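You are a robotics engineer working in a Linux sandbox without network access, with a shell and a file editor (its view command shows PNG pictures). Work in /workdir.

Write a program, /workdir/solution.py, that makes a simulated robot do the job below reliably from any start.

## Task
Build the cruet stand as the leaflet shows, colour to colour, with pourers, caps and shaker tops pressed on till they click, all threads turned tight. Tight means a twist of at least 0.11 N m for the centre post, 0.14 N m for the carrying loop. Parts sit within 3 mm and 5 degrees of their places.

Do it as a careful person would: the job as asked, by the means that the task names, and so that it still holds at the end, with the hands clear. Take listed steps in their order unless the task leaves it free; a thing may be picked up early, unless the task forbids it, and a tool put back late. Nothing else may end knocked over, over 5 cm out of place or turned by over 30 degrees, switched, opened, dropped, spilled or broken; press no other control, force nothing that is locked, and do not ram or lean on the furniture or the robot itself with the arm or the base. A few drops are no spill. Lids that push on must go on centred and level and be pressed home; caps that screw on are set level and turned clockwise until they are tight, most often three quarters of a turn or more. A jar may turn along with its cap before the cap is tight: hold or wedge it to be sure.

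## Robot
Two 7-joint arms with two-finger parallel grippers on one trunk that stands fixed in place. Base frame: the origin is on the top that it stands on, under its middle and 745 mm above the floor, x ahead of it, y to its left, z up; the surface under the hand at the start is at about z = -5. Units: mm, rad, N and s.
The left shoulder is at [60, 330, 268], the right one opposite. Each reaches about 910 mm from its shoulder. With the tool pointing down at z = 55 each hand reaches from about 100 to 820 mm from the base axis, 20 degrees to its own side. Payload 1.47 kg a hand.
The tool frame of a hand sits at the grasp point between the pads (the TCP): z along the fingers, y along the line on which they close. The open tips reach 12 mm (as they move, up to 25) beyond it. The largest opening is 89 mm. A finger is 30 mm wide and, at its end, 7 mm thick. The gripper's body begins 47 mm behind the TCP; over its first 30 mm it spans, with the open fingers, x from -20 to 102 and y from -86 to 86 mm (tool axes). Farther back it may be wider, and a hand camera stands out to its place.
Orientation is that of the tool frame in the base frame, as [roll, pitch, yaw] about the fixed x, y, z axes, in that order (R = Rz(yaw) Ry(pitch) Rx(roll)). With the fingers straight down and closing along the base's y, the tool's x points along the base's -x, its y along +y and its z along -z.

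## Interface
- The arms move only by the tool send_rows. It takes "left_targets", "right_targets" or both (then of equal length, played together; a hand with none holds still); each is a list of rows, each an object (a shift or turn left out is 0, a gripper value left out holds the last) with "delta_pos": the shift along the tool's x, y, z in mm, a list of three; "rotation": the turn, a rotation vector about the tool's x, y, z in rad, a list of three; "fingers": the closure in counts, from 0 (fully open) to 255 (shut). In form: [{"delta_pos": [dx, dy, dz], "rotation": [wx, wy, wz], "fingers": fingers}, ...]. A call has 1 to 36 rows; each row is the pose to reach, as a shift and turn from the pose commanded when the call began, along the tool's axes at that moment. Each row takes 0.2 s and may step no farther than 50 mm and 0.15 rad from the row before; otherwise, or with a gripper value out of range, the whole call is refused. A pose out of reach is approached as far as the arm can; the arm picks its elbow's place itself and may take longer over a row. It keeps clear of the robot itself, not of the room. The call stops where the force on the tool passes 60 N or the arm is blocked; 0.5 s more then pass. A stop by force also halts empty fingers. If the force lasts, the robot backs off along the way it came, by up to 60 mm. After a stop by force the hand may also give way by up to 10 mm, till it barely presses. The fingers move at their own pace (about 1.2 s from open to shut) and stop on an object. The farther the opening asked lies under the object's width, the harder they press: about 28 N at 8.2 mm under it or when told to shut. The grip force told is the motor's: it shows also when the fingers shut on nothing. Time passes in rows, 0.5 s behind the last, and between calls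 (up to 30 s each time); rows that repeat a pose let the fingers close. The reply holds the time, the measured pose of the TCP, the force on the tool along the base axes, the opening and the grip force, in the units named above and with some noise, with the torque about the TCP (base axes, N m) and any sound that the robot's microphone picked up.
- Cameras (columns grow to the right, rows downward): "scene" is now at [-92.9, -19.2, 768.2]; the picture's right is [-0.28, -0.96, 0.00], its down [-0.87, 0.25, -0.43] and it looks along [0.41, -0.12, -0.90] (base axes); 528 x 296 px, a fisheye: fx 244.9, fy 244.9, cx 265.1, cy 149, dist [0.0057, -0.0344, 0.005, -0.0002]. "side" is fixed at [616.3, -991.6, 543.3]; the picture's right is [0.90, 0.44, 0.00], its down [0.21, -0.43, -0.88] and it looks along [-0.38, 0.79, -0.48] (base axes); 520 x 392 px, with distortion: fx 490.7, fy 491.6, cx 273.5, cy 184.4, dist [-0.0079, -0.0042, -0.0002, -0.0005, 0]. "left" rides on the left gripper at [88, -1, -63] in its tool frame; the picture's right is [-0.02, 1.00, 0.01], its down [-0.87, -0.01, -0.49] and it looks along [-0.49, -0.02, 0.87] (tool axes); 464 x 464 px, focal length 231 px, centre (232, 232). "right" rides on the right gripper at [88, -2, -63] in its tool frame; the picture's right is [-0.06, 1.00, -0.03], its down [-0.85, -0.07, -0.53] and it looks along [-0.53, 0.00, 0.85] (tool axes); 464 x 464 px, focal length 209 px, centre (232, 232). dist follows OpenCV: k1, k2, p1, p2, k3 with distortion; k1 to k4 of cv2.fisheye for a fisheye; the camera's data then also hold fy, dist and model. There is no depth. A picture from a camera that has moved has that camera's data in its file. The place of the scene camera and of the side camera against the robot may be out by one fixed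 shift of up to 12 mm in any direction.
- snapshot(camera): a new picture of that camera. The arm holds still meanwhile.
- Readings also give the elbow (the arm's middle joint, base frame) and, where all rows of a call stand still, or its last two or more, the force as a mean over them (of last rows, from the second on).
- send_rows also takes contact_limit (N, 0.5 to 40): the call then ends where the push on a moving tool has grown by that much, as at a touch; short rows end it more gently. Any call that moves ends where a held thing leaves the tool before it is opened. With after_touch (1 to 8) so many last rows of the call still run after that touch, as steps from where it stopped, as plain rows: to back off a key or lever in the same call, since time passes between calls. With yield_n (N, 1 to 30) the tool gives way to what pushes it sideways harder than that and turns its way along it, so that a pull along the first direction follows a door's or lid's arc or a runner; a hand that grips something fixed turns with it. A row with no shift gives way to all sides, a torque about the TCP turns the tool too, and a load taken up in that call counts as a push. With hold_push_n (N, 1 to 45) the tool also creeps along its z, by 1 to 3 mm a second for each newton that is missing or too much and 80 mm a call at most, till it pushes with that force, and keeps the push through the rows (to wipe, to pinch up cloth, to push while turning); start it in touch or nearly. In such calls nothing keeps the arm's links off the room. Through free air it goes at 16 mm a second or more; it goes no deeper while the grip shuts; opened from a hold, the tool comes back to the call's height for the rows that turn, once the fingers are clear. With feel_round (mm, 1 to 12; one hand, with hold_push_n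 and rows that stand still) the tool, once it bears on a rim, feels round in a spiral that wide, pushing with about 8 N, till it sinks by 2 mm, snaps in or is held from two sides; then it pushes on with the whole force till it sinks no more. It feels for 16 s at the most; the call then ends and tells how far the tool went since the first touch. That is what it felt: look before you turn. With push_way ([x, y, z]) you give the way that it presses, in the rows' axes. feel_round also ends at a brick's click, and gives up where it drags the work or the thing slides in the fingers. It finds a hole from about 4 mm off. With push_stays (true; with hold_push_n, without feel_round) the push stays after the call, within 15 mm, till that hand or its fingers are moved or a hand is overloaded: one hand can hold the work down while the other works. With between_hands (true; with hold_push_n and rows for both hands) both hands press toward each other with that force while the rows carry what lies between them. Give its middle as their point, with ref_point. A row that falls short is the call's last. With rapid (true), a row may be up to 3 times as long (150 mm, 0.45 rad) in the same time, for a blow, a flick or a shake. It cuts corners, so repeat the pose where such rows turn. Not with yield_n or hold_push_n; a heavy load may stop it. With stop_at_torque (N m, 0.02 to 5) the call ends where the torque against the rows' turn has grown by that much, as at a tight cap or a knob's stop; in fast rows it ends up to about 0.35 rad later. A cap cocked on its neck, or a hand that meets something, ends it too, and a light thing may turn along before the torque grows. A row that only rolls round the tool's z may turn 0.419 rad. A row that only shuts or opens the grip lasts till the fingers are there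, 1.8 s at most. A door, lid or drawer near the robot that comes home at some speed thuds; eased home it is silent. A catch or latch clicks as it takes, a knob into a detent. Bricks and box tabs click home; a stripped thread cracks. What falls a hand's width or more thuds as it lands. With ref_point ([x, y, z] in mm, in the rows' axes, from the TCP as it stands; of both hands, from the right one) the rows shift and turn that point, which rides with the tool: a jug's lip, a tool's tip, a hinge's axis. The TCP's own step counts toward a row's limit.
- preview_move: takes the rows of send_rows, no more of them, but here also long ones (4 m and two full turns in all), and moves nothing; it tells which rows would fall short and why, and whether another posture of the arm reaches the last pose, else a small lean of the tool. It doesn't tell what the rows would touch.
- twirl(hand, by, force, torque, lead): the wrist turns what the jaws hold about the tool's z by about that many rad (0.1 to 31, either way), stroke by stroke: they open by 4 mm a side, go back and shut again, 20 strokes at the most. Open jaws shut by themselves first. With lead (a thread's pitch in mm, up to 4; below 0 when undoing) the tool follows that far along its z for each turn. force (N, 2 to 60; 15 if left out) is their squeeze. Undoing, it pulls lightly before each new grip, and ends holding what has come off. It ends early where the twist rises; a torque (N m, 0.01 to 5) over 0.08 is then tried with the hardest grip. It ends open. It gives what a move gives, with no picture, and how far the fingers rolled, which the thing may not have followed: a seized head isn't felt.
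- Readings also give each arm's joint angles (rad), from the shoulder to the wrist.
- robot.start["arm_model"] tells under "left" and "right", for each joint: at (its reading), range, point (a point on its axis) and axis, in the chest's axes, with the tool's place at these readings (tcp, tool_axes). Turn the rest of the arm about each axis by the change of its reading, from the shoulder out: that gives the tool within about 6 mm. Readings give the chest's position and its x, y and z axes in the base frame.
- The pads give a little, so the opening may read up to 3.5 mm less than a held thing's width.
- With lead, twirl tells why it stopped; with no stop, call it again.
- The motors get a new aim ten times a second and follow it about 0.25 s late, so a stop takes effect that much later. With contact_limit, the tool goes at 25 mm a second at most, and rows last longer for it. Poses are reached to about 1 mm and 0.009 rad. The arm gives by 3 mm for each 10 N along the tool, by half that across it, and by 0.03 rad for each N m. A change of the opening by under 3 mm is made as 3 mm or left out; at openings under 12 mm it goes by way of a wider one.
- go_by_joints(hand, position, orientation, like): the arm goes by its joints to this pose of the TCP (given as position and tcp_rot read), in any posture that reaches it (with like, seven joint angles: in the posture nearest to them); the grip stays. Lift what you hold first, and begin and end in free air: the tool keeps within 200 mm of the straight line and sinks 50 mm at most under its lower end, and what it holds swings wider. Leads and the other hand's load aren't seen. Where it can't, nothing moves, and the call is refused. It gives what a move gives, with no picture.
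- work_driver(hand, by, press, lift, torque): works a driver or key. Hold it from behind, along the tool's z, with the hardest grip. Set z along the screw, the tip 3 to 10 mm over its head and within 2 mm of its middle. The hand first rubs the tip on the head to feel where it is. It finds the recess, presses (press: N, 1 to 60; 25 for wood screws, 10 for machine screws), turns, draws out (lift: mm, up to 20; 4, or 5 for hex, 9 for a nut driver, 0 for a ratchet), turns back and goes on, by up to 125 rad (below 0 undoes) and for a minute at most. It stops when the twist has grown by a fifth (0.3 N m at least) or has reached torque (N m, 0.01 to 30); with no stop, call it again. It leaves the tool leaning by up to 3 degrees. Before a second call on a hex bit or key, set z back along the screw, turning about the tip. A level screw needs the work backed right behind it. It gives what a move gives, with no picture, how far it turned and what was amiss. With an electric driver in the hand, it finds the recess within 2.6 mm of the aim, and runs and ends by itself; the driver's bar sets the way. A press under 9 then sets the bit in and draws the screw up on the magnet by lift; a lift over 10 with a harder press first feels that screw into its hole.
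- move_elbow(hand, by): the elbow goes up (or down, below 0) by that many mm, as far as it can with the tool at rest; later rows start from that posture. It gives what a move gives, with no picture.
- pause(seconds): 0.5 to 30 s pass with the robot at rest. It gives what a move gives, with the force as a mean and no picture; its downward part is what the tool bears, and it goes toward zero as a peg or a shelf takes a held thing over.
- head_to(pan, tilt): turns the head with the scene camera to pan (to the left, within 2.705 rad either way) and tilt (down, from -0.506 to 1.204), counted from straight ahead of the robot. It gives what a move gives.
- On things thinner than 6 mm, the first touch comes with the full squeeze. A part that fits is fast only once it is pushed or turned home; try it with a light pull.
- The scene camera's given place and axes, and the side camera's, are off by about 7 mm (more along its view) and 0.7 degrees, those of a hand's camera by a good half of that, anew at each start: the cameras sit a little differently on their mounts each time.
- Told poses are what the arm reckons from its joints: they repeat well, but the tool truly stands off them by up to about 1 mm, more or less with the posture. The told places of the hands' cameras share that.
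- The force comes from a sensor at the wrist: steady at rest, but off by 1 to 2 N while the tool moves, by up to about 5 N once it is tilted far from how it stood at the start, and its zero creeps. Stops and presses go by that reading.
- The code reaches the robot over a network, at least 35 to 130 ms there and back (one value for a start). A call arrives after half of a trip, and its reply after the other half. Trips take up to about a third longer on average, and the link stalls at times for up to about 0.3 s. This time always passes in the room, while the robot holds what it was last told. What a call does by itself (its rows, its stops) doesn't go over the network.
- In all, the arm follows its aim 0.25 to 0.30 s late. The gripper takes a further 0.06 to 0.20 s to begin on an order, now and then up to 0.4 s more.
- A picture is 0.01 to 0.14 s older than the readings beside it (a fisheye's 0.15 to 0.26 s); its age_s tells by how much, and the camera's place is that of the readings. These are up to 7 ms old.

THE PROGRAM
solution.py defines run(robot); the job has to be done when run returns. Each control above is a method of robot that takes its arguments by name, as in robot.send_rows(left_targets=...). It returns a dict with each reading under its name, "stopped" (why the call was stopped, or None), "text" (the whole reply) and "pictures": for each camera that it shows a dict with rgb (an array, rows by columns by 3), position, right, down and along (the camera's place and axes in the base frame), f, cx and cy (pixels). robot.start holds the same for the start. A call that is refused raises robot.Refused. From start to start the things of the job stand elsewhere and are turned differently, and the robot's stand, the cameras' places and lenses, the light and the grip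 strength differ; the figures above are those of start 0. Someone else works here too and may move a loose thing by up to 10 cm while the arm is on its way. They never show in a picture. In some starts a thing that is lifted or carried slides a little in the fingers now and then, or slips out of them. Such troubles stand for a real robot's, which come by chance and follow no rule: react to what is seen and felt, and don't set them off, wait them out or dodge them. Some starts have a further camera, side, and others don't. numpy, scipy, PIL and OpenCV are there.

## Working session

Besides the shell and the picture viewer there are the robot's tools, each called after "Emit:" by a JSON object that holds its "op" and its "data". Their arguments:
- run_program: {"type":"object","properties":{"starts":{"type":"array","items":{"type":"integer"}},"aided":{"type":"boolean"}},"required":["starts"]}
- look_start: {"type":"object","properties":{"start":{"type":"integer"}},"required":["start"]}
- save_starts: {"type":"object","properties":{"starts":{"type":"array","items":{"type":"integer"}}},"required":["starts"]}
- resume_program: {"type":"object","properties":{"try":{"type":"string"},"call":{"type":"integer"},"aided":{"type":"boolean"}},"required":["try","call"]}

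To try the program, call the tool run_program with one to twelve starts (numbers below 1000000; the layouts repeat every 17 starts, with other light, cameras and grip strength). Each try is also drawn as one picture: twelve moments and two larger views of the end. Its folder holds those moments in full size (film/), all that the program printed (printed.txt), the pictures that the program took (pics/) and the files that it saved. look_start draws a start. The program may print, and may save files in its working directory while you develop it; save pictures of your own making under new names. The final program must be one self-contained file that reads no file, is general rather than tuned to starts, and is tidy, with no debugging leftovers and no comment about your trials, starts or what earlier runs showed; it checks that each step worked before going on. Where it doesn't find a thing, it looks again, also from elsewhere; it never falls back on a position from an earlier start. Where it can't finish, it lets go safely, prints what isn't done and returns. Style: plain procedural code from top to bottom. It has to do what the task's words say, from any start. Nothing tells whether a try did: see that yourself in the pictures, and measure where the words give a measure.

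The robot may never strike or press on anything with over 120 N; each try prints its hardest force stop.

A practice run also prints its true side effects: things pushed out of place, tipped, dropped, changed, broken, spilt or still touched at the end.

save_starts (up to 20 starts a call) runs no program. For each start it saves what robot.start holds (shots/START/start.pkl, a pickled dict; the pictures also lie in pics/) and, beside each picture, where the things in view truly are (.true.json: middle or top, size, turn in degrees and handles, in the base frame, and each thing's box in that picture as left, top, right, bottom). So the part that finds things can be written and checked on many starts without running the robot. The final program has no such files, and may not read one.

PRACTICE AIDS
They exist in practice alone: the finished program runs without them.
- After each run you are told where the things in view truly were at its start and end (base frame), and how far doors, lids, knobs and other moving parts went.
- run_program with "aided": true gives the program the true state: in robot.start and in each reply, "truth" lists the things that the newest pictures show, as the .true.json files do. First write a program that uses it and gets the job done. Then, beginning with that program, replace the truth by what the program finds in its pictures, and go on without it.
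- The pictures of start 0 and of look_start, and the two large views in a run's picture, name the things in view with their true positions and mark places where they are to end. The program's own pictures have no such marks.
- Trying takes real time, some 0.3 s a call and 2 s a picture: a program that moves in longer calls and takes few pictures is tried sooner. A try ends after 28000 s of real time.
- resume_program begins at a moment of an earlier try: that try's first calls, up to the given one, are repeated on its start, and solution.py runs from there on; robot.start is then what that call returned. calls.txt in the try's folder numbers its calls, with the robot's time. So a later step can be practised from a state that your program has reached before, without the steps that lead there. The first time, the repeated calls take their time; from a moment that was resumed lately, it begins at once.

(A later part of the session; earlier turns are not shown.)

```bash
cd /workdir/dev; cat p7_grip.py
```

```text
# ---------------------------------------------------------------- planning a grip

# For each kind: the height at which it is taken, its width there, how far the tips go past that point,
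# and the tool's leans against its axis (degrees; below 0 the camera's side is lowered) with their costs.
SMALL_LEANS = {0: 0, -20: 0, -29: 1.5, -35: 0.5, -45: 0, -60: 0.7, -75: 2.5, 60: 2, 75: 2.5, 90: 4}
BOTTLE_LEANS = {-20: 0, -30: 0.3, -45: 1, -60: 3, 45: 2, 60: 3, 75: 4, 85: 5}
GRIPS = dict(post=(106, 12, 20, {0: 0, -45: 5, -60: 5, -75: 5, 75: 6}), plate=(2, 29.2, 6.5, {0: 0, -10: 3}),
             sleeve=(72, 23, 14, {0: 0, -20: 0.7, 20: 0.7, -45: 3, -60: 4, -75: 5, 75: 6}),
             loop=(10, 26, 3.5, {-45: 0.3, -52: 0, -60: 0, -68: 1.5, -76: 4}),
             cruet=(64, 39.4, 13, BOTTLE_LEANS), shaker=(57, 40, 12, BOTTLE_LEANS),
             pourer=(17, 24.6, 8, SMALL_LEANS), cap=(16, 19, 7, SMALL_LEANS), top=(7, 42.6, 6, {-15: 0, -20: 0.5, -27: 2, -45: 6}))
RING_GRIP = (34.5, 41, 9, {0: 0, -20: 1})


def grip_for(name):
    """A part that lies is taken less deep. A loop that stands is taken by its ring, as the ground leaves no room beside its hub."""
    height, width, depth, leans = GRIPS[kind_of(name)]
    if W['parts'][name]['R'][2, 2] < 0.7:
        return height, width, min(depth, 0.4 * width), leans
    return RING_GRIP if name == 'loop' else GRIPS[kind_of(name)]


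def way_back(kind):
    """How far the tool has to stand back from its grip to be clear of the part."""
    height, _, depth, _ = GRIPS[kind]
    return 35 if kind == 'loop' else max(35, KINDS[kind]['height'] - height + depth + 14)


def path_gaps(p, R, width, blocks):
    """The least free space of the fingers and of the rest of the hand on paths (paths x places) of the tool."""
    gap = tool_gaps(p.reshape(-1, 3), np.repeat(R, p.shape[1], 0), hand_balls(width), blocks).reshape(*p.shape[:2], -1).min(1)
    return gap[:, :FINGER_BALLS].min(1), gap[:, FINGER_BALLS:].min(1)


def gap_cost(fingers, body):
    return np.where((fingers > 0.5) & (body > 3), 0.4 * np.maximum(6 - fingers, 0) + 0.2 * np.maximum(15 - body, 0), np.inf)


def reach_cost(hand, p, R, cost, most, coming_from):
    """Adds the arm's cost to those of the cheapest paths; gives the postures at their starts, too."""
    q, total = np.zeros((len(p), 7)), np.full(len(p), np.inf)
    some = np.argsort(cost)[:min(most, np.isfinite(cost).sum())]
    if len(some):
        q[some], total[some] = find_postures(hand, p[some], np.repeat(R[some, None], p.shape[1], 1), obstacles(), coming_from)
    return q, total + cost


def grips_on(name, skew, any_way):
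    """The tool's poses that grip a part as it rests: places, axes, costs and leans; and the width that they grip.

    skew turns the grips about the upright; a quarter turn takes a lying part by its ends. With any_way,
    a lying part may also be taken such that it can't be stood up."""
    kind, part, info = kind_of(name), W['parts'][name], KINDS[kind_of(name)]
    height, width, depth, leans = grip_for(name)
    frame, by_corners = part['R'], kind in SMALL or kind in ('post', 'sleeve') and part['R'][2, 2] < 0.7
    rows = [(part['p'], tool_axes(0), np.inf, 0)]
    if 'period' not in info:
        frame = turn(UP, bearing(frame[:, 2])) @ turn([0, 1, 0], np.arccos(np.clip(frame[2, 2], -1, 1)))
    if skew:
        height, width = info['height'] / 2, np.cos(skew) * width + abs(np.sin(skew)) * (info['height'] if abs(skew) > 1 else 25)
    if frame[2, 2] < -0.7:
        # What stands on its head is taken such that it can be laid on its side.
        height, leans, by_corners = 6.5, {-122: 0, -126: 0, 144: 0, 148: 0}, kind == 'top'
    elif any_way and frame[2, 2] < 0.7:
        leans = {**leans, -100: 4, 100: 4, -113: 4.5, -125: 5, 125: 5, -135: 5.5}
    for lean, cost in leans.items():
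        for spin in np.arange(0, 6.28, info.get('period', np.pi / 12)):
            R = turn(UP, skew) @ frame @ tool_axes(spin, np.radians(lean))
            # The plate is taken through two neighbouring rings; upright, the hand has the hub on its camera's side.
            point = height * UP + (52 if lean else -52) * (kind == 'plate') * heading(spin)
            # Pads that lie across a cap have to end above its rim, or they would land on the pourer.
            point += 6.5 * UP * (kind == 'cap' and 55 < abs(lean) < 95 and not skew)
            # A part that lies low is held by the pads' lower corners, and the loop's hub so that they miss its ring.
            aside = 11.5 * np.sign(lean) if kind == 'loop' and abs(lean) > 30 else 14 * R[2, 0] * R[2, 2] * by_corners
            on_pad = [aside, 0, tip_reach(width) - depth]
            if R[2, 2] < -0.45 and abs(R[2, 1]) < 0.55:
                rows.append((part['p'] + frame @ point - R @ on_pad, R, cost + 6 * abs(R[2, 1]), lean))
                if abs(lean) > 90 and height > 50:
                    # A long part that is only to be moved may be taken near its foot, too.
                    rows.append((rows[-1][0] - 36 * frame[:, 2], R, rows[-1][2] + 1, lean))
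    return (*(np.array(column) for column in zip(*rows)), width)


def ways_to_take(name, skew, any_way):
    """The grips on a part with the tool's paths (approach, grip, lifted): paths, axes, openings, costs and leans."""
    at, R, cost, lean, width = grips_on(name, skew, any_way)
    for tried_p, tried_R in W['tried']:
        cost += 5 * (np.linalg.norm(at - tried_p, axis=1) < 20) * np.exp(4 * ((R * tried_R).sum((1, 2)) - 3))
    # By an arm's foot, fingers that are wide open get farther in, and the part is drawn out the way that they came.
    by_foot = min(block_distance(b, middle_of(name)) for b in foot_zones()) < 50
    lift, ways = 10 * UP - 40 * R[:, :, 2] if by_foot else 0 * at + 40 * UP, []
    for play, more in ((12, 0), (7, 1.5), (88 - width, 1))[:2 + by_foot]:
        p = at[:, None] + np.stack([-way_back(kind_of(name)) * R[:, :, 2], -12 * R[:, :, 2], 0 * at, lift], 1)
        low = np.full(len(p), True)
        for _ in range(9):
            low[low] = np.minimum(*(path_gaps(p[low, 2:3], R[low], width + extra, ground_blocks())[0] for extra in (0, play))) < 1.5
            if not low.any():
                break
            p[low] += UP
        for _ in range(6 * by_foot):
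            p -= (path_gaps(p[:, 2:3], R, width + play, foot_zones())[0] < 1.5)[:, None, None] * R[:, None, :, 2] * [1, 1, 0]
        short = ((at - p[:, 2]) * R[:, :, 2]).sum(1) / max(grip_for(name)[2], 6)
        fingers = path_gaps(p, R, width + play, standing_blocks([name, 'cloth']) + foot_zones())[0]
        more += gap_cost(fingers, path_gaps(p, R, width + play, obstacles([name]))[1]) + np.where(low | (short > 0.65), np.inf, 6 * short ** 2)
        ways.append((p, R, np.full(len(p), width + play), cost + more, lean))
    return [np.concatenate(column) for column in zip(*ways)]


def seat_in_hand(name, p, R):
    """How a part sits in the hand once the fingers shut on it in a pose: the pads square it and centre it."""
    kind, part = kind_of(name), W['parts'][name]
    axis = R.T @ part['R'][:, 2]
    by_ends = abs(axis[1]) > 0.8
    height, width = (KINDS[kind]['height'] / 2, KINDS[kind]['height']) if by_ends else grip_for(name)[:2]
    axes = Rot.from_rotvec(np.cross(axis, unit(axis * ([0, 1, 0] if by_ends else [1, 0, 1])))).as_matrix() @ R.T @ part['R']
    return dict(name=name, p=((part['p'] - p) @ R + height * axis) * [1, 0, 1] - height * axes[:, 2], R=axes, width=width)


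def ways_to_put(hand, grip, goals, rise, coming_from):
    """For goals (p, R) of a gripped part: the postures rise above them, and the costs."""
    R = np.array([goal_R @ grip['R'].T for _, goal_R in goals])
    at = np.array([goal_p for goal_p, _ in goals]) - R @ grip['p']
    p = np.stack([at + rise * UP, at + rise / 2 * UP, at, at - way_back(kind_of(grip['name'])) * R[:, :, 2]], 1)
    fingers, body = path_gaps(p, R, grip['width'] + 8, obstacles([grip['name']]))
    drop = np.array([goal_p[2] - goals[0][0][2] for goal_p, _ in goals])
    return reach_cost(hand, p, R, gap_cost(fingers, body) + 0.45 * drop, 24, coming_from)


def plan_grip(name, first, goals, rise, any_way=False):
    """The cheapest way to take a part such that the same hand, best the one given first, can set it to one of the goals."""
    best = dict(hand=first, cost=np.inf)
    for skew in np.array([0, 1, -1, 4, -4, 2, -2, 3, -3]) * np.pi / 8 if any_way and kind_of(name) in ('pourer', 'cap') else (0,):
        if best['cost'] < 7:
            break
        p, R, width, cost, lean = ways_to_take(name, skew, any_way)
        for hand in (first, other_hand(first)):
            q, total = reach_cost(hand, p, R, cost + 1.0 * (hand != first) + 2 * (skew != 0) + 2 * (abs(skew) > 0.5), 48, joints(hand))
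            for k in sorted((np.argmin(np.where(lean == value, total, np.inf)) for value in set(lean[np.isfinite(total)])), key=total.item):
                if total[k] < best['cost']:
                    whole = total[k] + ways_to_put(hand, seat_in_hand(name, p[k, 2], R[k]), goals, rise, q[k])[1].min()
                    if whole < best['cost']:
                        best = dict(hand=hand, path=p[k], R=R[k], q=q[k], width=width[k], skew=skew, cost=whole)
                        best['note'] = (hand, int(lean[k]), round(float(skew), 1), round(float(cost[k]), 1), round(float(total[k]), 1), round(float(whole), 1))  # DEV
    log('grip', name, best.get('note'), best.get('q'))  # DEV
    return best


def spare_goals(name, rest=0, count=1, most=np.inf):
    """Sets of poses, one for each free spot of the board, in which a part rests and can be taken to its seat for less than most."""
    info, part, found = KINDS[kind_of(name)], W['parts'][name], []
    tilt, height = info['rests'][rest]
    places = on_board(grid([50, 0, BOARD_TOP + height], 130, 400, 25)).reshape(-1, 3)
    room = np.min([block_distance(b, places) + (60 if b['half'][2] < 14 and b['radius'] < 30 else 0)
                   for b in standing_blocks([name]) + ground_blocks()[2:]], axis=0)
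    worth = np.minimum(room, 125) - 0.06 * np.linalg.norm(places - [400, 0, 0], axis=1)
    for _ in range(3):
        place = places[worth.argmax()]
        worth[np.linalg.norm(places - place, axis=1) < 90] = -np.inf
        for yaw in bearing(W['arm'][nearer_hand(place)]['point'][0] - place) + np.array([0, 0.9, -0.9, 1.8, -1.8]):
            if sum(cost < 5 for cost, _ in found) < count:
                R = turn(UP, yaw) @ turn([0, 1, 0], tilt)
                W['parts'][name] = dict(p=place - info['middle'] * R[:, 2], R=R)
                found.append((plan_to_seat(name, nearer_hand(place))['cost'], W['parts'][name]))
    W['parts'][name] = part
    drops, period = (1, 4, 7, 11) if kind_of(name) in SMALL else (1,), info.get('period', np.pi / 12)
    return [[goal for drop in drops for goal in upright_goals(pose['p'] + drop * UP, period, pose['R'])]
            for cost, pose in sorted(found, key=lambda f: f[0])[:count] if cost < most]


def upright_goals(p, period=np.pi / 12, R=np.eye(3)):
    return [(p, R @ turn(UP, yaw)) for yaw in np.arange(0, 6.28, period)]


def seat_goals(name):
    return upright_goals(seat_of(name), np.pi / 3 if name == 'plate' else np.pi / 12, W['base'][1])


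def plan_to_seat(name, hand):
    return plan_grip(name, hand, seat_goals(name), SEATS[kind_of(name)][1])


# ---------------------------------------------------------------- measuring and taking

def fit_part(name, p, R, views, loose=False):
    """Refines a part's pose: (merit, p, R). Unless loose, one that rests on a flat foot or a straight side keeps its tilt."""
    kind = kind_of(name)
    tilt = 0.2 if loose or kind in ('plate', 'pourer', 'loop') else 0.002
    grey = 0.3 if kind in SMALL and colour_of(name) != 'black' else 1.0
    p, R, _ = fit(KINDS[kind]['shape'], p, R, views, [8, 8, 0.6 + 20 * tilt, tilt, tilt, 0.3], grey)
    return merit(name, p, R, views), p, R


def locate(name, middle, views):
    """A part's pose near a point: (merit, p, R). If it doesn't plainly rest on the ground, it may on an edge or on another thing."""
    places = grid(middle, 14, 14, 1.5).reshape(-1, 3)
    best = fit_part(name, *search(name, places, views, 1)[0][1:], views)
    if best[0] < 0.48:
        _, p, R = max((search(name, places, views, 1, lift)[0] for lift in (-8, -4, 0, 4, 8, 14)), key=lambda f: f[0])
        other = fit_part(name, p, R, views, True)
        best = other if other[0] > best[0] + 0.06 else best
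    return best


def hole_shows(p, R, views):
    """Over 0 if a cap's hole is at its lower end: an open end is shaded unevenly, a closed one evenly."""
    disc, shifts = (grid([0, 0, 0], half, half, step).reshape(-1, 3) for half, step in ((5.5, 0.5), (1.5, 1.5)))
    disc, total = disc[np.linalg.norm(disc, axis=1) < 5.5], 0
    for view in views:
        for end, sign in ((p, 1), (p + KINDS['cap']['height'] * R[:, 2], -1)):
            facing = -sign * R[:, 2] @ unit(camera(view)[0] - end)
            if facing > 0.25:
                grey = sample(cv2.GaussianBlur(view['rgb'].mean(2), (0, 0), 1), project(view, (disc[:, None] + shifts) @ R.T + end))
                uneven = (grey - (disc + UP) @ np.linalg.lstsq(disc + UP, grey, rcond=None)[0]).std(0) / (grey.mean(0) + 10)
                total += sign * facing ** 2 * np.log(uneven.min() / 0.04 + 0.01)
                log('   end', sign, facing, 100 * uneven.min())  # DEV
    return total


def off_cloth(name):
    """For each cloth that may hang over a part, the level direction in which the part lies open."""
    middle = middle_of(name)
    slopes = [block_distance(b, middle + np.eye(3)) - block_distance(b, middle) for b in W['cloths'] if block_distance(b, middle) < 70]
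    return [unit(slope * [1, 1, 0]) for slope in slopes if kind_of(name) in SMALL]


def measure(hand, name):
    """Looks at a part from close by and corrects its pose. False if it isn't where it was."""
    kind, middle, axis = kind_of(name), middle_of(name), W['parts'][name]['R'][:, 2]
    distance = dict(plate=230, post=230, cruet=180, shaker=170, sleeve=160).get(kind, 150)
    sides = [axis, -axis] if kind == 'cap' and abs(axis[2]) < 0.7 else []
    sides += [turn(UP, yaw) @ side for side in off_cloth(name) for yaw in (-0.9, 0, 0.9)]
    views = [look(hand, middle, 105, lambda way, R: 25 * (1 - way @ unit(side + 0.6 * UP)), [name]) for side in sides]
    views = [view for view in views if view]
    views = look_round(hand, middle, distance, 2 + (kind in ('post', 'loop', 'cap')) - len(views), [name], views=views)
    if not views:
        return False
    score, p, R = locate(name, middle, views)
    if kind == 'cap' and hole_shows(p, R, views) < 0:
        score, p, R = fit_part(name, p + KINDS[kind]['height'] * R[:, 2], R * [1, -1, -1], views)
    log('measured', name, 0.0, score, 0.0, p, R[:, 2], p + KINDS[kind]['middle'] * R[:, 2] - middle, [v['n'] for v in views])  # DEV
    if score < 0.33:
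        return False
    W['parts'][name] = dict(p=p, R=R)
    return True


def find_again(name):
    """Looks for a part that isn't where it was: round that place, under a cloth's rim, then all over the table from several sides."""
    last, tried = ground(middle_of(name) if name in W['parts'] else W['base'][0]), []
    rounds = [(last, 3, 0.4, 0.22)] + [(ground(b['middle']), 5, 1.0, 0.2) for b in W['cloths'] if kind_of(name) in SMALL]
    for spot, count, slant, least in rounds + [(None, 0, 0.0, 0.22), (None, 0, 0.6, 0.17), (None, 0, -0.6, 0.14)]:
        W['parts'].pop(name, None)
        W['unseen'] = [block(last, [0, 0, KINDS[kind_of(name)]['height']], 900)]
        views = look_round(nearer_hand(spot), spot, 240, count, ['cloth'], slant) if count else scan_table(slant)
        W['unseen'] = []
        places = free_places(grid(spot, 150, 150, 3) if count else table_places())
        for score, p, R in search(name, places, without(views, standing_blocks()), 6)[:3] if views else ():
            log('again', name, slant, score, p)  # DEV
            W['parts'][name] = dict(p=p, R=R)
            if score > (0.37 if any(np.linalg.norm(middle_of(name) - place) < 15 for place in tried) else least):
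                tried.append(middle_of(name))
                if measure(nearer_hand(p), name):
                    return True
    W['parts'].pop(name, None)
    return False


def holds(hand):
    return abs(opening(hand) + 1 - W['held'][hand]['width']) < 4.5


def grasp(name, plan):
    """Shuts the fingers on a part as planned. False if it has gone, or if the grip fails."""
    hand, part, (above, _, at, _) = plan['hand'], W['parts'][name], plan['path']
    set_opening(hand, plan['width'])
    W['tried'].append((at, plan['R']))
    if not (park(other_hand(hand)) and travel(hand, plan['q'])):
        return False
    score = match(kind_of(name), grid(middle_of(name), 4, 4, 1).reshape(-1, 3), part['R'], [snap(hand)]).max()
    log('grip', name, plan['note'])  # DEV
    log('still there', name, score)  # DEV
    if score < 0.22 and not off_cloth(name):
        return False
    # The plate's rings are so thin that the tips go down till they touch what it rests on.
    deeper = max(at[2] - tip_reach(plan['width']) - part['p'][2] + 4, 0) if name == 'plate' else 0
    if feel_to(hand, at - deeper * UP, plan['R'], 5) < 3 + deeper:
        set_opening(hand, 0)
        W['held'][hand] = seat_in_hand(name, *tool_pose(hand))
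        if plan['skew'] and 15 < opening(hand) < plan['width'] - 2:
            W['held'][hand]['width'] = opening(hand) + 1
        if holds(hand):
            return True
        del W['held'][hand]
    log('NOTE grip failed', opening(hand), np.linalg.norm(tool_pose(hand)[0] - at))  # DEV
    set_opening(hand, plan['width'] + 4)
    slide(hand, above + max(tool_pose(hand)[0][2] - at[2], 0) * UP, step=20)
    return False


def take(name, plan):
    """Picks a part up as planned. False unless it is then in the hand."""
    hand = plan['hand']
    if not grasp(name, plan):
        return False
    slide(hand, plan['path'][3], step=20)
    if not holds(hand):
        del W['held'][hand]
        draw_off(hand, plan['width'] + 6, way_back(kind_of(name)))
    return hand in W['held']


def check_grip(hand):
    """Looks whether the held part sits in the fingers as it was taken. A little slide downward is allowed for."""
    grip, view, (p, R) = W['held'][hand], snap(hand), tool_pose(hand)
    kind, taken = kind_of(grip['name']), grip.setdefault('taken', grip['p'])
    middle = taken + KINDS[kind]['middle'] * grip['R'][:, 2]
    # How far off the part is hardly shows, so that is left free.
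    down, ray = unit(-R[2] * [1, 0, 1]), unit(middle - CAMERA_AT)
    shifts = grid([4, 0, 0], 8, 8, 0.5).reshape(-1, 3)[:, :2]
    views = [dict(view, place=(view['place'] - p) @ R, axes=R.T @ view['axes'])]
    scores = match(kind, middle + shifts @ [down, ray], grip['R'], views)
    best = max(scores.max(), match(kind, middle + grid([0, 0, 0], 2.5, 2.5, 0.5).reshape(-1, 3)[:, [0, 2, 1]], grip['R'], views).max())
    slid = shifts[np.argmax(scores - 0.002 * (shifts ** 2).sum(1)), 0]
    log('in hand', grip['name'], slid, best)  # DEV
    grip['p'] = taken + slid * down * (slid > 2 and abs(down @ ray) < 0.92)
    return best > 0.23


def held_pose(hand):
    p, R = tool_pose(hand)
    return p + R @ W['held'][hand]['p'], R @ W['held'][hand]['R']


def bring(hand, goals, rise):
    """Carries the held part to rise above the best of the goals. Gives that goal, or None."""
    q, cost = ways_to_put(hand, W['held'][hand], goals, rise, joints(hand))
    for k in np.argsort(cost)[:4]:
        if np.isfinite(cost[k]) and holds(hand) and travel(hand, q[k]) and holds(hand):
            return goals[k]
    return None


def tool_for(hand, p, R):
    """The tool's pose that puts the held part in a pose."""
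    axes = R @ W['held'][hand]['R'].T
    return p - axes @ W['held'][hand]['p'], axes


def draw_off(hand, width, way):
    """Opens the fingers, lifts them off whatever they rest on, and draws them back."""
    set_opening(hand, width)
    p, R = W['aim'][hand]
    slide(hand, p + 3 * UP)
    slide(hand, p + 3 * UP - way * R[:, 2], step=20)


def let_go(hand):
    p, R = held_pose(hand)
    grip = W['held'].pop(hand)
    kind = kind_of(grip['name'])
    W['parts'][grip['name']] = dict(p=p, R=R)
    draw_off(hand, grip['width'] + (14 if kind == 'cap' else 8), way_back(kind))


def put_down(hand, goals, rise=30):
    """Sets the held part down at the best of the goals, or else under the hand. One that has slipped out is noted as lost."""
    goal = bring(hand, goals, rise) if goals and holds(hand) else None
    if holds(hand):
        p, R = tool_for(hand, *goal) if goal else (ground(tool_pose(hand)[0]), tool_pose(hand)[1])
        feel_to(hand, p - UP, R, 4, 3.0)
        let_go(hand)
    else:
        p, R = held_pose(hand)
        W['parts'][W['held'].pop(hand)['name']] = dict(p=ground(p), R=np.eye(3), lost=True)
```

```bash
cd /workdir/dev; cat p2_arm.py
```

```text
# ---------------------------------------------------------------- kinematics

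def load_arms(start):
    chest = np.array(start['chest position'], float)
    for hand in HANDS:
        model = start['arm_model'][hand]
        axis = unit(model['axis'])
        W['arm'][hand] = dict(
            at=np.array(model['at']), low=np.array(model['range'])[:, 0], high=np.array(model['range'])[:, 1],
            point=np.array(model['point']) + chest, axis=axis, cross=[np.cross(np.eye(3), a) for a in axis],
            tcp=np.array(model['tcp']) + chest, axes=Rot.from_matrix(np.array(model['tool_axes']).T).as_matrix())


def forward(hand, q):
    """For rows of joint angles: the TCP, the tool's axes, and a point and the axis of each joint."""
    arm, q = W['arm'][hand], np.atleast_2d(q)
    R, shift = np.tile(np.eye(3), (len(q), 1, 1)), np.zeros((len(q), 3))
    points, axes = np.zeros((len(q), 7, 3)), np.zeros((len(q), 7, 3))
    for j in range(7):
        points[:, j] = R @ arm['point'][j] + shift
        axes[:, j] = R @ arm['axis'][j]
        K, angle = arm['cross'][j], (q[:, j] - arm['at'][j])[:, None, None]
        R = R @ (np.eye(3) + np.sin(angle) * K + (1 - np.cos(angle)) * (K @ K))
        shift = points[:, j] - R @ arm['point'][j]
    return R @ arm['tcp'] + shift, R @ arm['axes'], points, axes


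EASY_POSTURE = np.array([0, -0.2, 0, 2.1, 0, 1.2, 0])
EASY_WEIGHT = np.array([0.3, 0.6, 0.7, 0.3, 0.45, 0.35, 0.15])


def inverse(hand, p, R, q, steps, relax=0):
    """Joint angles near q for tool poses. The first `relax` steps also draw toward an easy posture."""
    arm, q = W['arm'][hand], np.atleast_2d(q).copy()
    for step in range(steps):
        tcp, axes, points, joint_axes = forward(hand, q)
        error = np.hstack([(p - tcp) / 250, Rot.from_matrix(R @ axes.transpose(0, 2, 1)).as_rotvec()])
        J = np.concatenate([np.cross(joint_axes, tcp[:, None] - points) / 250, joint_axes], 2)
        pull = np.zeros_like(q)
        if step < relax:
            pull = 0.5 * (np.clip(q, arm['low'] + 0.4, arm['high'] - 0.4) - q) + 0.15 * EASY_WEIGHT ** 2 * (EASY_POSTURE - q)
        rest = error - np.einsum('njk,nj->nk', J, pull)
        dq = pull + (J @ np.linalg.solve(J.transpose(0, 2, 1) @ J + 1e-3 * np.eye(6), rest[:, :, None]))[:, :, 0]
        q += dq / np.maximum(1, np.abs(dq).max(1) / 0.6)[:, None]
        if relax:
            q[:, ::2] = wrap(q[:, ::2])
    return q, (np.linalg.norm(error, axis=1) < 4e-3) & (joint_room(hand, q) > 0.04)


def joint_room(hand, q):
    arm = W['arm'][hand]
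    return np.minimum(q - arm['low'], arm['high'] - q).min(-1)


# ---------------------------------------------------------------- clearance

def tip_reach(width):
    """How far the finger tips stand beyond the TCP at an opening."""
    return np.sqrt(55.0 ** 2 - (width / 2 - 9.0) ** 2) - 30.0


def hand_balls(width):
    """Balls (x, y, z, radius) that fill the hand, in its tool frame; those of the fingers come first."""
    tip, balls = tip_reach(width), []
    for side in (-1, 1):
        balls += [(x, side * (width / 2 + 3.5), tip - z, 3.5) for x in (-12, -4, 4, 12) for z in (3, 12, 23, 35)]
        balls += [(x, side * (width / 2 + 9), tip - z, 5) for x in (-5, 5) for z in (18, 32)]
    for side in (-1, 1):
        balls += [(0, side * (width / 2 + 12), tip - 47, 14), (0, side * (width / 2 + 26), tip - 61, 13),
                  (0, side * (56 + 0.25 * width), -33 - 0.38 * width, 13)]
    for z in (-56, -74, -94, -116, -138):
        back, front = -12 + 0.16 * (z + 56), 21 - 0.08 * (z + 56)
        balls += [(x, y, z, 12) for x in (back, front) for y in (-43, -26, -9, 9, 26, 43)]
        balls += [(4, y, z, 12) for y in ((-43, -26, -9, 9, 26, 43) if z == -56 else (-43, 43))]
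    balls += [(x, y, z, 9) for x in (-51, -38) for y in (-16, 0, 16) for z in (-88, -101, -114)]
    balls += [(93, 0, -79, 27), (72, 0, -97, 12), (52, 0, -111, 12), (0, 45, -165, 14), (0, -45, -165, 14)]
    balls += [(0, 0, z, 46) for z in (-165, -200, -235, -268)]
    return np.array(balls, float)


FINGER_BALLS = 40


def arm_balls(points, axes):
    """Balls round the links from the shoulder to the wrist, for rows of joint points and axes."""
    shoulder, upper, elbow, wrist = points[:, 1], points[:, 2], points[:, 3], points[:, 5]
    middles = [shoulder, (shoulder + upper) / 2, (upper + elbow) / 2, elbow + 95 * axes[:, 3]]
    # The forearm bends out to the side, both behind the elbow and before the wrist.
    back = ((elbow - wrist) * axes[:, 4]).sum(1)[:, None] * axes[:, 4]
    middles += [wrist + 0.85 * back + 55 * axes[:, 3], wrist + 0.27 * back + 60 * axes[:, 5], wrist + 60 * axes[:, 5]]
    middles += [elbow + t * (wrist - elbow) for t in (0.25, 0.5, 0.75, 1.0)]
    return np.stack(middles, 1), np.array([95.0, 85, 105, 55, 60, 50, 50, 100, 85, 70, 68])


def block(middle, half, radius=0.0, axes=np.eye(3)):
    """An obstacle: a box whose edges along its z are rounded by radius, so also a cylinder."""
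    return dict(middle=np.array(middle, float), half=np.array(half, float), radius=radius, axes=axes)


def block_distance(b, X):
    d = np.abs((X - b['middle']) @ b['axes']) - b['half']
    x, y, z = d[..., 0], d[..., 1], d[..., 2]
    flat = np.hypot(np.maximum(x, 0), np.maximum(y, 0)) + np.minimum(np.maximum(x, y), 0) - b['radius']
    return np.hypot(np.maximum(flat, 0), np.maximum(z, 0)) + np.minimum(np.maximum(flat, z), 0)


def gaps(X, radii, blocks):
    """The free space round each ball, up to 40 mm."""
    gap = np.full(X.shape[:-1], 40.0)
    middle = X.mean(-2)
    extent = (np.linalg.norm(X - middle[:, None], axis=-1) + radii).max(-1)
    for b in blocks:
        near = block_distance(b, middle) < extent + 40
        if near.any():
            gap[near] = np.minimum(gap[near], block_distance(b, X[near]) - radii)
    return gap


def tool_gaps(p, R, balls, blocks):
    return gaps(balls[:, :3] @ R.transpose(0, 2, 1) + p[:, None], balls[:, 3], blocks)


def robot_blocks():
    blocks = [block([0, 0, 30], [0, 0, 45], 56), block([0, 0, 105], [78, 26, 22]), block([-35, 0, 450], [45, 0, 380], 30)]
    for hand in HANDS:
        x, y, z = W['arm'][hand]['point'][0]
        blocks += [block([x, y, z / 2], [0, 0, z / 2], 56), block([x, y, 0], [0, 0, 12], 65)]
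    return blocks


def foot_zones():
    """The zones round the feet of its arms into which the robot doesn't let a hand."""
    return [block(W['arm'][hand]['point'][0] * [1, 1, 0] + [17, 0, z], [0, 0, z - 30], radius)
            for hand in HANDS for z, radius in ((66, 68), (115, 49))]


def posture_gaps(hand, q, blocks, other_q):
    """The least free space of an arm's links, and of its hand toward the robot's own arms."""
    tcp, axes, *pivots = forward(hand, q)
    links, radii = arm_balls(*pivots)
    gap = gaps(links[:, 2:], radii[2:], blocks).min(1)
    spine = np.array([[0, 0, 0], [0, 0, -90], [90, 0, -80], [0, 0, -170], [0, 0, -260.0]])
    spine_radii = np.array([45.0, 68, 25, 48, 48])
    own = np.concatenate([links, spine @ axes.transpose(0, 2, 1) + tcp[:, None]], 1)
    radii = np.r_[radii, spine_radii]
    gap = np.minimum(gap, (np.linalg.norm(own[:, -6:] - own[:, :1], axis=2) - radii[-6:] - 80).min(1))
    tcp, axes, *pivots = forward(other_hand(hand), other_q)
    other = np.vstack([arm_balls(*pivots)[0][0], spine @ axes[0].T + tcp])
    between = np.linalg.norm(own[:, :, None] - other, axis=3) - np.r_[radii[:-5], spine_radii + [20, 20, 40, 20, 20]][:, None] - radii
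    return np.minimum(gap, between.min((1, 2)))


# ---------------------------------------------------------------- moving

def other_hand(hand):
    return HANDS[1 - HANDS.index(hand)]


def joints(hand):
    return np.array(W['reply'][hand + '_joint angles'], float)


def opening(hand):
    return W['reply'][hand + '_width']


def force(hand):
    return np.array(W['reply'][hand + '_contact_force'], float)


def tool_pose(hand):
    reply = W['reply']
    return np.array(reply[hand + '_position'], float), Rot.from_euler('xyz', reply[hand + '_tcp_rot']).as_matrix()


def take_reply(hand, reply, aim):
    """Keeps the readings, and the pose that the next rows count from."""
    W['reply'] = reply
    W['clicked'] |= any(line.startswith('heard') and ('snap' in line or 'click' in line) for line in reply['text'].split('\n'))
    W['aim'][hand] = tool_pose(hand) if aim is None or reply['stopped'] or 'out of reach' in reply['text'] else aim
    log_reply(hand, reply, aim)  # DEV
    return reply


def rows_along(hand, poses, step, swing=0.14):
    """Rows that lead through the poses in straight lines."""
    p0, R0 = W['aim'][hand]
    rows, (p1, R1) = [], (p0, R0)
    for p, R in poses:
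        w = Rot.from_matrix(R1.T @ R).as_rotvec()
        count = int(max(1, np.ceil(np.linalg.norm(p - p1) / step), np.ceil(np.linalg.norm(w) / swing)))
        for t in np.arange(1, count + 1) / count:
            rotation = Rot.from_matrix(R0.T @ R1) * Rot.from_rotvec(t * w)
            rows.append(dict(delta_pos=(R0.T @ (p1 + t * (p - p1) - p0)).tolist(), rotation=rotation.as_rotvec().tolist()))
        p1, R1 = p, R
    return rows


def slide(hand, p, R=None, step=40.0, swing=0.14, **options):
    """Moves the tool in a straight line."""
    R = W['aim'][hand][1] if R is None else R
    step = max(step, np.linalg.norm(p - W['aim'][hand][0]) / 35)
    rows = rows_along(hand, [(p, R)], step, swing)
    return take_reply(hand, W['robot'].send_rows(**{hand + '_targets': rows}, **options), (np.array(p), R))


def feel_to(hand, p, R, limit, step=5.0):
    """Moves the tool in a straight line till it bears on something. Gives how far it stays short."""
    way, short = unit(p - W['aim'][hand][0]), np.inf
    for _ in range(6):
        stopped = slide(hand, p, R, step, contact_limit=limit)['stopped']
        before, short = short, (p - tool_pose(hand)[0]) @ way
        if not stopped or before - short < 1:
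            break
    return short


def set_opening(hand, width):
    if abs(opening(hand) - width) < 1.5:
        return
    counts = int(np.clip(round(255 * (1 - width / 89.0)), 0, 255))
    take_reply(hand, W['robot'].send_rows(**{hand + '_targets': [dict(fingers=counts)]}), W['aim'][hand])


def clearance(hand, q, balls, blocks):
    """The free space of an arm and its hand in each of some postures."""
    tcp, axes = forward(hand, q)[:2]
    return np.minimum(tool_gaps(tcp, axes, balls, blocks).min(1), 15 + posture_gaps(hand, q, blocks, joints(other_hand(hand))))


def leg_cost(hand, q0, q1, balls, blocks, first, last, margin):
    """What a straight way in the joints costs beyond its time. On a route's first and last leg, a gap may open from a narrow end."""
    q = np.linspace(q0, q1, int(np.abs(q1 - q0).max() / 0.04) + 4)
    gap, opened = clearance(hand, q, balls, blocks), 2.0 * np.arange(len(q)) - 4
    least = np.where(first & (gap > gap[0] + opened) | last & (gap > gap[-1] + opened[::-1]), 40, gap).min()
    tcp = forward(hand, q)[0]
    # A part is carried low where that can be done.
    height = np.maximum(tcp[:, 2] - (200 if hand in W['held'] else 460), 0).sum()
    return np.inf if least < margin else 0.4 * max(22 - least, 0) + 3e-4 * height + 0.002 * np.linalg.norm(np.diff(tcp, axis=0), axis=1).sum()


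def raised(hand, q):
    """Postures with the tool higher up, drawn back, or nearer to the arm's foot, as far as the arm can follow."""
    tcp, axes = forward(hand, q)[:2]
    inward, found = unit((W['arm'][hand]['point'][0] - tcp[0]) * [1, 1, 0]), []
    for way, steps in ((UP, (70, 140, 210)), (-axes[0, :, 2], (50, 110)), (inward + UP, (100, 200))):
        via = q
        for step in steps:
            via, ok = inverse(hand, tcp + step * way, axes, via, 8)
            if not ok[0] or tcp[0, 2] + step > 470:
                break
            found.append(via[0])
    return found


def midway(hand, q0, q1):
    """Postures between two others, with the tool at several heights on an arc round the arm's foot."""
    foot, found = W['arm'][hand]['point'][0] * [1, 1, 0], []
    ends = forward(hand, np.array([q0, q1]))[0] - foot
    for t in (0.3, 0.5, 0.7):
        seed = q0 + t * (q1 - q0)
        axes = forward(hand, seed)[1][0]
        radius = max(np.hypot(ends[:, 0], ends[:, 1]) @ [1 - t, t], 290)
        place = foot + radius * heading(np.clip(bearing(ends.T) @ [1 - t, t], -1.1, 1.1))
        upright = Rot.align_vectors([-UP], [axes[:, 2]])[0].as_matrix() @ axes
        places = place + np.tile([180, 260, 380], 2)[:, None] * UP
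        q, ok = inverse(hand, places, np.repeat([axes, upright], 3, 0), np.tile(seed, (6, 1)), 14)
        found += list(q[ok])
    return found


def swing_to(hand, q):
    """One straight way in the joints, in pieces short enough for the robot to take it as it is."""
    way = np.linspace(joints(hand), q, 21)
    tcp, axes = forward(hand, way)[:2]
    bulge = np.linalg.norm(tcp - np.linspace(tcp[0], tcp[-1], 21), axis=1).max()
    tips_load = hand in W['held'] and (axes[:, 2] @ axes[0, 2]).min() < np.cos(0.65)
    if bulge > 150 or tips_load or tcp[:, 2].min() < min(tcp[0, 2], tcp[-1, 2]) - 35:
        return swing_to(hand, way[10]) and swing_to(hand, q)
    try:
        reply = W['robot'].go_by_joints(hand=hand, position=tcp[-1].tolist(), like=q.tolist(),
                                        orientation=Rot.from_matrix(axes[-1]).as_euler('xyz').tolist())
    except W['robot'].Refused:
        log('refused', hand, q, joints(hand), _sys.exc_info()[1])  # DEV
        return False
    W['trail'][hand] = [way[0]] + W['trail'][hand][:5]
    return not take_reply(hand, reply, (tcp[-1], axes[-1]))['stopped']


def travel(hand, q):
    """Takes the arm to a posture on the cheapest route that keeps it, and what it holds, clear of all else."""
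    blocks, q0 = obstacles(), joints(hand)
    balls = np.vstack([hand_balls(opening(hand)), held_balls(hand)])
    rest = np.r_[W['park'][hand][:6], (q0[6] + q[6]) / 2]
    vias = np.array(raised(hand, q0) + raised(hand, q) + midway(hand, q0, q) + [rest])
    nodes = np.vstack([q0, q, *W['trail'][hand], vias[clearance(hand, vias, balls, blocks) > 5]])
    # The way by which the arm has come needs less of a margin.
    margins = np.r_[1, 5, [1] * len(W['trail'][hand]), [5] * len(vias)]
    time = np.abs(nodes[:, None] - nodes).max(2) + 0.7
    extra = np.full(time.shape, np.nan)
    while True:
        # A leg is only checked once it lies on the best route so far.
        before, route = dijkstra(time + np.where(np.isnan(extra), 1.5, extra), indices=0, return_predecessors=True)[1], [1]
        while before[route[0]] >= 0:
            route.insert(0, before[route[0]])
        if route[0] != 0:
            log('no route', hand, q0, q)  # DEV
            return False
        unchecked = [(a, b) for a, b in zip(route, route[1:]) if np.isnan(extra[a, b])]
        if not unchecked:
            return all(swing_to(hand, nodes[k]) for k in route[1:])
        a, b = unchecked[0] if unchecked[-1][1] != 1 else unchecked[-1]
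        extra[a, b] = extra[b, a] = leg_cost(hand, nodes[a], nodes[b], balls, blocks, a == 0, b == 1, margins[[a, b]].max())


def choose_parks(y):
    """Postures in which the hands wait, high up and out of the way of work at y."""
    for hand in HANDS:
        x, side, _ = W['arm'][hand]['point'][0]
        place = np.array([x, side, 450]) + 280 * heading(np.clip(y / 300, -0.6, 0.6) * (y * side > 0))
        W['park'][hand] = inverse(hand, place, tool_axes(0), EASY_POSTURE, 30, relax=20)[0][0]


def park(hand):
    q = np.r_[W['park'][hand][:6], np.clip(joints(hand)[6], -2, 2)]
    if np.abs(joints(hand) - q)[:6].max() < 0.05 or travel(hand, q):
        return True
    p, R = W['aim'][hand]
    return p[2] < 350 and feel_to(hand, p + 60 * UP, R, 8) < 50 and travel(hand, q)


def find_postures(hand, p, R, blocks, coming_from):
    """For paths of tool poses (paths x poses): the best joint angles at the first pose, and their cost.

    The cost is infinite where the arm can't follow a path."""
    count, length = p.shape[:2]
    wrist = p[:, -1] - 247 * R[:, -1, :, 2] - W['arm'][hand]['point'][0]
    toward = np.arctan2(wrist[:, 1], wrist[:, 0]) * W['arm'][hand]['axis'][0, 2]
    seeds = np.array([[0, -0.2, 0, 2.1, 0, 1.2, 0], [0.8, -0.5, -0.8, 2.4, -0.6, 1.2, 0], [-0.8, -0.5, 0.8, 2.4, 0.6, 1.2, 0],
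                      [0, 0.2, 0, 2.1, 2.0, 0.6, -2], [0, 0.2, 0, 2.1, -2.0, 0.6, 2]])
    index = np.repeat(np.arange(count), len(seeds))
    q = np.tile(seeds, (count, 1))
    q[:, 0] += toward[index]
    q, ok = inverse(hand, p[index, -1], R[index, -1], q, 24, relax=19)
    cost = np.zeros(len(q))
    for k in range(length - 1, -1, -1):
        q, index, cost = q[ok], index[ok], cost[ok]
        if not len(q):
            return np.zeros((count, 7)), np.full(count, np.inf)
        before = q
        q, ok = inverse(hand, p[index, k], R[index, k], q, 6)
        gap = posture_gaps(hand, q, blocks, W['park'][other_hand(hand)])
        ok &= (gap > 0) & (np.abs(q - before)[:, :6].max(1) < 0.7)
        strain = (((q - EASY_POSTURE) * EASY_WEIGHT) ** 2).sum(1) + 12 * np.maximum(0.3 - joint_room(hand, q), 0) + 3 * (q[:, 5] < 0.1)
        cost = np.maximum(cost, strain + 0.06 * (40 - gap) + 8 * np.maximum(0.7 - q[:, 3], 0) + 20 * np.maximum(q[:, 3] - 2.85, 0))
    cost = np.where(ok, cost + 0.3 * (np.abs(q - coming_from) * [1, 1, 1, 1, 2, 2, 1]).max(1), np.inf)
    best_q, best = np.zeros((count, 7)), np.full(count, np.inf)
    order = np.argsort(-cost)
    best_q[index[order]], best[index[order]] = q[order], cost[order]
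    return best_q, best


def begin(robot):
    W.clear()
    W.update(robot=robot, reply=robot.start, arm={}, aim={}, park={}, held={}, parts={}, mounted=[], done=[], fixtures=[], cloths=[], tried=[],
             clicked=False, mount={hand: np.zeros(6) for hand in HANDS}, trail={hand: [] for hand in HANDS})
    load_arms(robot.start)
    for hand in HANDS:
        W['aim'][hand] = tool_pose(hand)
    choose_parks(0)
```

View /tmp/m.png

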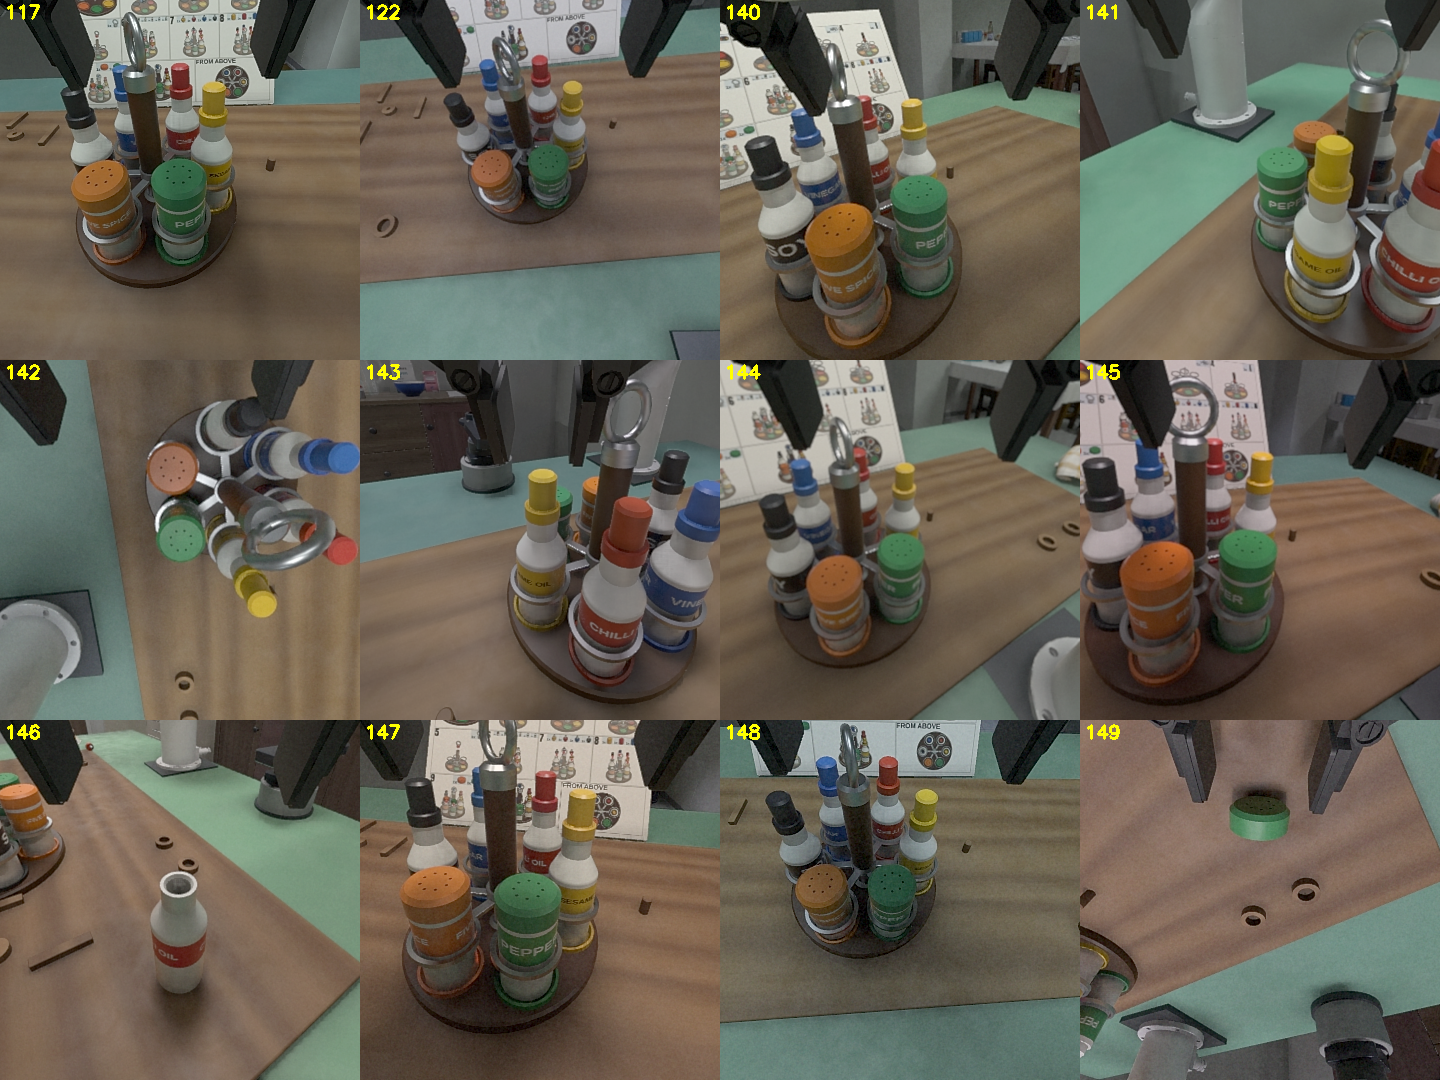

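```bash
cd /workdir/dev; ./ls1 038_start149 | tail -n 4; cat fin.py; cat ls1; ls ../runs/038_start149 ../runs/038_start149/film; grep -n "base\|plate " ../runs/038_start146/log.txt | head -60
```

```text
2211 green top 4: A M0.69 <R,-122,0.0,0.4,1.8,3.7> S0.73 STOP(the held thing left the tool)
2257 green top 5: A M0.69 <R,-122,0.0,0.4,1.8,3.3> S0.77
2306 review: I0.73 [0.2 0.4 -0.26] I0.68 [-3.1 0.17 -0.5 ] I0.67 [0.61 -0.04 0.71] I0.51 [-1.45 0.18 -1.28] I0.68 [-0.02 0.57 -0.49] I0.71 [0.1 -0.18 -0.37]
2346 green top 0: M0.57 <R,-27,0.0,2.0,3.6,6.0> S0.46 H-1.0/0.44 H1.0/0.5 p-0 *snap I0.61 [0.04 0.05 0.09]
# fin.py NNN: the program's last picture and the film's end view of each try
from off import *
ims=[]
for d in sorted(glob.glob('/workdir/runs/%s_*'%sys.argv[1])):
    r=Run(d) if os.path.exists(d+'/views.pkl') else None
    pics=sorted(glob.glob(d+'/pics/*_left.png')+glob.glob(d+'/pics/*_right.png'),key=lambda f:int(os.path.basename(f).split('_')[0]))
    im=cv2.imread(pics[-int(sys.argv[2]) if len(sys.argv)>2 else -1]); im=np.ascontiguousarray((255*(im/255.)**0.7).astype(np.uint8)[::-1,::-1][104:464,52:412])
    cv2.putText(im,d.split('start')[1],(4,18),0,0.6,(0,255,255),2); ims.append(im)
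tile(ims,'/tmp/m.png',4)
#!/usr/bin/env python
# ls1 DIR: one line per attempt
import sys,re,glob
for d in sys.argv[1:]:
    d=glob.glob('/workdir/runs/'+d)[0]; print('#',d.split('/')[-1]); out=''
    for l in open(d+'/log.txt'):
        t=l[1:l.index(' ')].split('.')[0] if l.startswith('[') else ''; b=l[l.find(']')+2:].strip(); b=re.sub(r'\s+',' ',b).replace('[ ','[')
        if b.startswith('=='): print(out); out=t+' '+b[3:]+':'
        elif b.startswith('measured'): out+=' M'+re.search(r' 0\.0 (\S+)',b)[1]
        elif b.startswith('grip'): g=re.search(r'\((.*?)\)',b); last=g and g[1].replace("'",'').replace(', ',',').replace('left','L').replace('right','R')
        elif b.startswith('still'): out+=' <%s> S'%last+b.split()[-1]
        elif b.startswith('in hand'): out+=' H'+'/'.join(b.split()[-2:])
        elif b.startswith('poke'): out+=' p%.0f'%float(b.split()[3])
        elif b.startswith('twist'): out+=' t'+b.split()[1][1:]
        elif b.startswith('INSPECT'): out+=' I'+re.search(r' (-?\d\.\d+ \[.*?\])',b)[1]
        elif b.startswith('again'): out+=' A'
        elif b.startswith('no route'): out+=' NOROUTE'
        elif b.startswith('refused'): out+=' REFUSED'
        elif b.startswith('press touch'): out+=' PRESS'
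        elif b.startswith('NOTE'): out+=' {'+b[5:]+'}'
        elif b.startswith('. '):
            if 'heard' in b: out+=' *'+re.search(r'heard: (\w+)',b)[1]
            if 'out of reach' in b: out+=' REACH'
            m=re.search(r'stopped[^:]*: (.{0,28})',b)
            if m and 'the force on the tool chang' not in m[1]: out+=' STOP('+m[1]+')'
    print(out)
../runs/038_start149:
calls.txt
film
film.png
log.txt
pics
printed.txt
solution.py
views.pkl

../runs/038_start149/film:
00_0s.png
01_49s.png
02_130s.png
03_218s.png
04_351s.png
05_538s.png
06_871s.png
07_1073s.png
08_1319s.png
09_1622s.png
10_1995s.png
11_2401s.png
5:[7.4 6] base 3.18 [ 336. -188.   18.]
48:[64.2 119] found plate 0.54 [449.97  76.14  12.22] [0. 0. 1.] [0.4, 0.17, 0.17]
164:[242.2 432] base 0.82 [ 0.96  0.52 -0.72] 3.93
166:[242.2 432] == plate 0
167:[242.2 432] grip plate ('left', 0, 0.0, 0.0, 0.9, 3.4) [ 0.58  0.16  0.09  2.36 -0.03  0.62  1.07]
173:[249.9 439] measured plate 0.0 0.72 0.0 [449.78  74.63  13.63] [-0. -0.  1.] [-0.2  -1.53  1.4 ] [33, 34]
174:[249.9 439] grip plate ('left', 0, 0.0, 0.0, 0.9, 3.4) [ 0.59  0.16  0.09  2.36 -0.03  0.62  1.07]
178:[255.6 443] grip plate ('left', 0, 0.0, 0.0, 0.9, 3.4)
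179:[255.6 443] still there plate 0.64
184:[261.4 450] in hand plate 0.0 0.51
188:[264.2 454] in hand plate -0.5 0.59
202:[285.6 483] base 0.47 [143.82 148.06   0.12] 19.13
203:[285.6 484] plate 0.37 [ 0.06  0.49 30.3 ] -35.82
204:[285.6 485] INSPECT plate 0.4 [ 0.35  0.85 -0.1 ] 0.18 [38, 39]
252:[337.8 538] base 0.49 [ 1.23 -0.07  0.3 ] 18.82
253:[337.8 538] plate 0.77 [-0.04  0.71 31.22] -36.06
269:[355.9 554] base 0.43 [-0.1  -0.12 -0.08] 18.88
270:[355.9 554] plate 0.67 [ 0.6  -0.26 30.81] -41.3
412:[608.1 914] base 0.46 [ 3.14  0.44 -1.49] 18.92
413:[608.1 915] plate 0.72 [ 0.48 -1.01 29.38] -41.11
453:[651.0 959] plate 0.61 [-1.07  0.8  28.95] -40.37
493:[695.0 998] plate 0.49 [-0.04 -1.67 28.84] -40.56
545:[752.0 1055] plate 0.63 [ 1.4  -1.77 29.6 ] -40.54
623:[840.1 1144] plate 0.61 [ 0.67 -1.73 28.97] -40.75
677:[896.1 1200] plate 0.49 [ 0.86 -2.15 29.39] -40.34
1735:[1536.7 2074] plate 0.45 [-0.41 -0.63 28.69] -39.93
1782:[1585.4 2127] plate 0.65 [ 0.44 -1.56 29.22] -39.94
1954:[1744.2 2308] plate 0.5 [ 1.54 -1.65 29.18] -40.25
2024:[1820.0 2373] plate 0.63 [ 1.1  -2.05 30.1 ] -40.11
2073:[1864.2 2416] plate 0.63 [ 0.6  -1.99 29.39] -40.02
2121:[1909.4 2458] plate 0.67 [ 0.64 -0.77 29.85] -40.4
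2168:[1953.9 2514] plate 0.38 [ 1.94 -4.22 29.13] -41.38
2236:[2021.8 2597] plate 0.43 [-0.86  1.73 28.88] -40.33
2245:[2028.7 2603] plate 0.5 [-0.04 -0.69 28.64] -41.2
2255:[2040.4 2612] plate 0.56 [ 0.91 -2.74 29.47] -40.59
2266:[2053.6 2623] plate 0.41 [ 0.67 -0.01 29.52] -40.77
2273:[2058.6 2628] plate 0.44 [ 1.89 -0.42 28.84] -39.58
2281:[2065.1 2634] plate 0.54 [ 1.85 -1.72 28.95] -40.85
```

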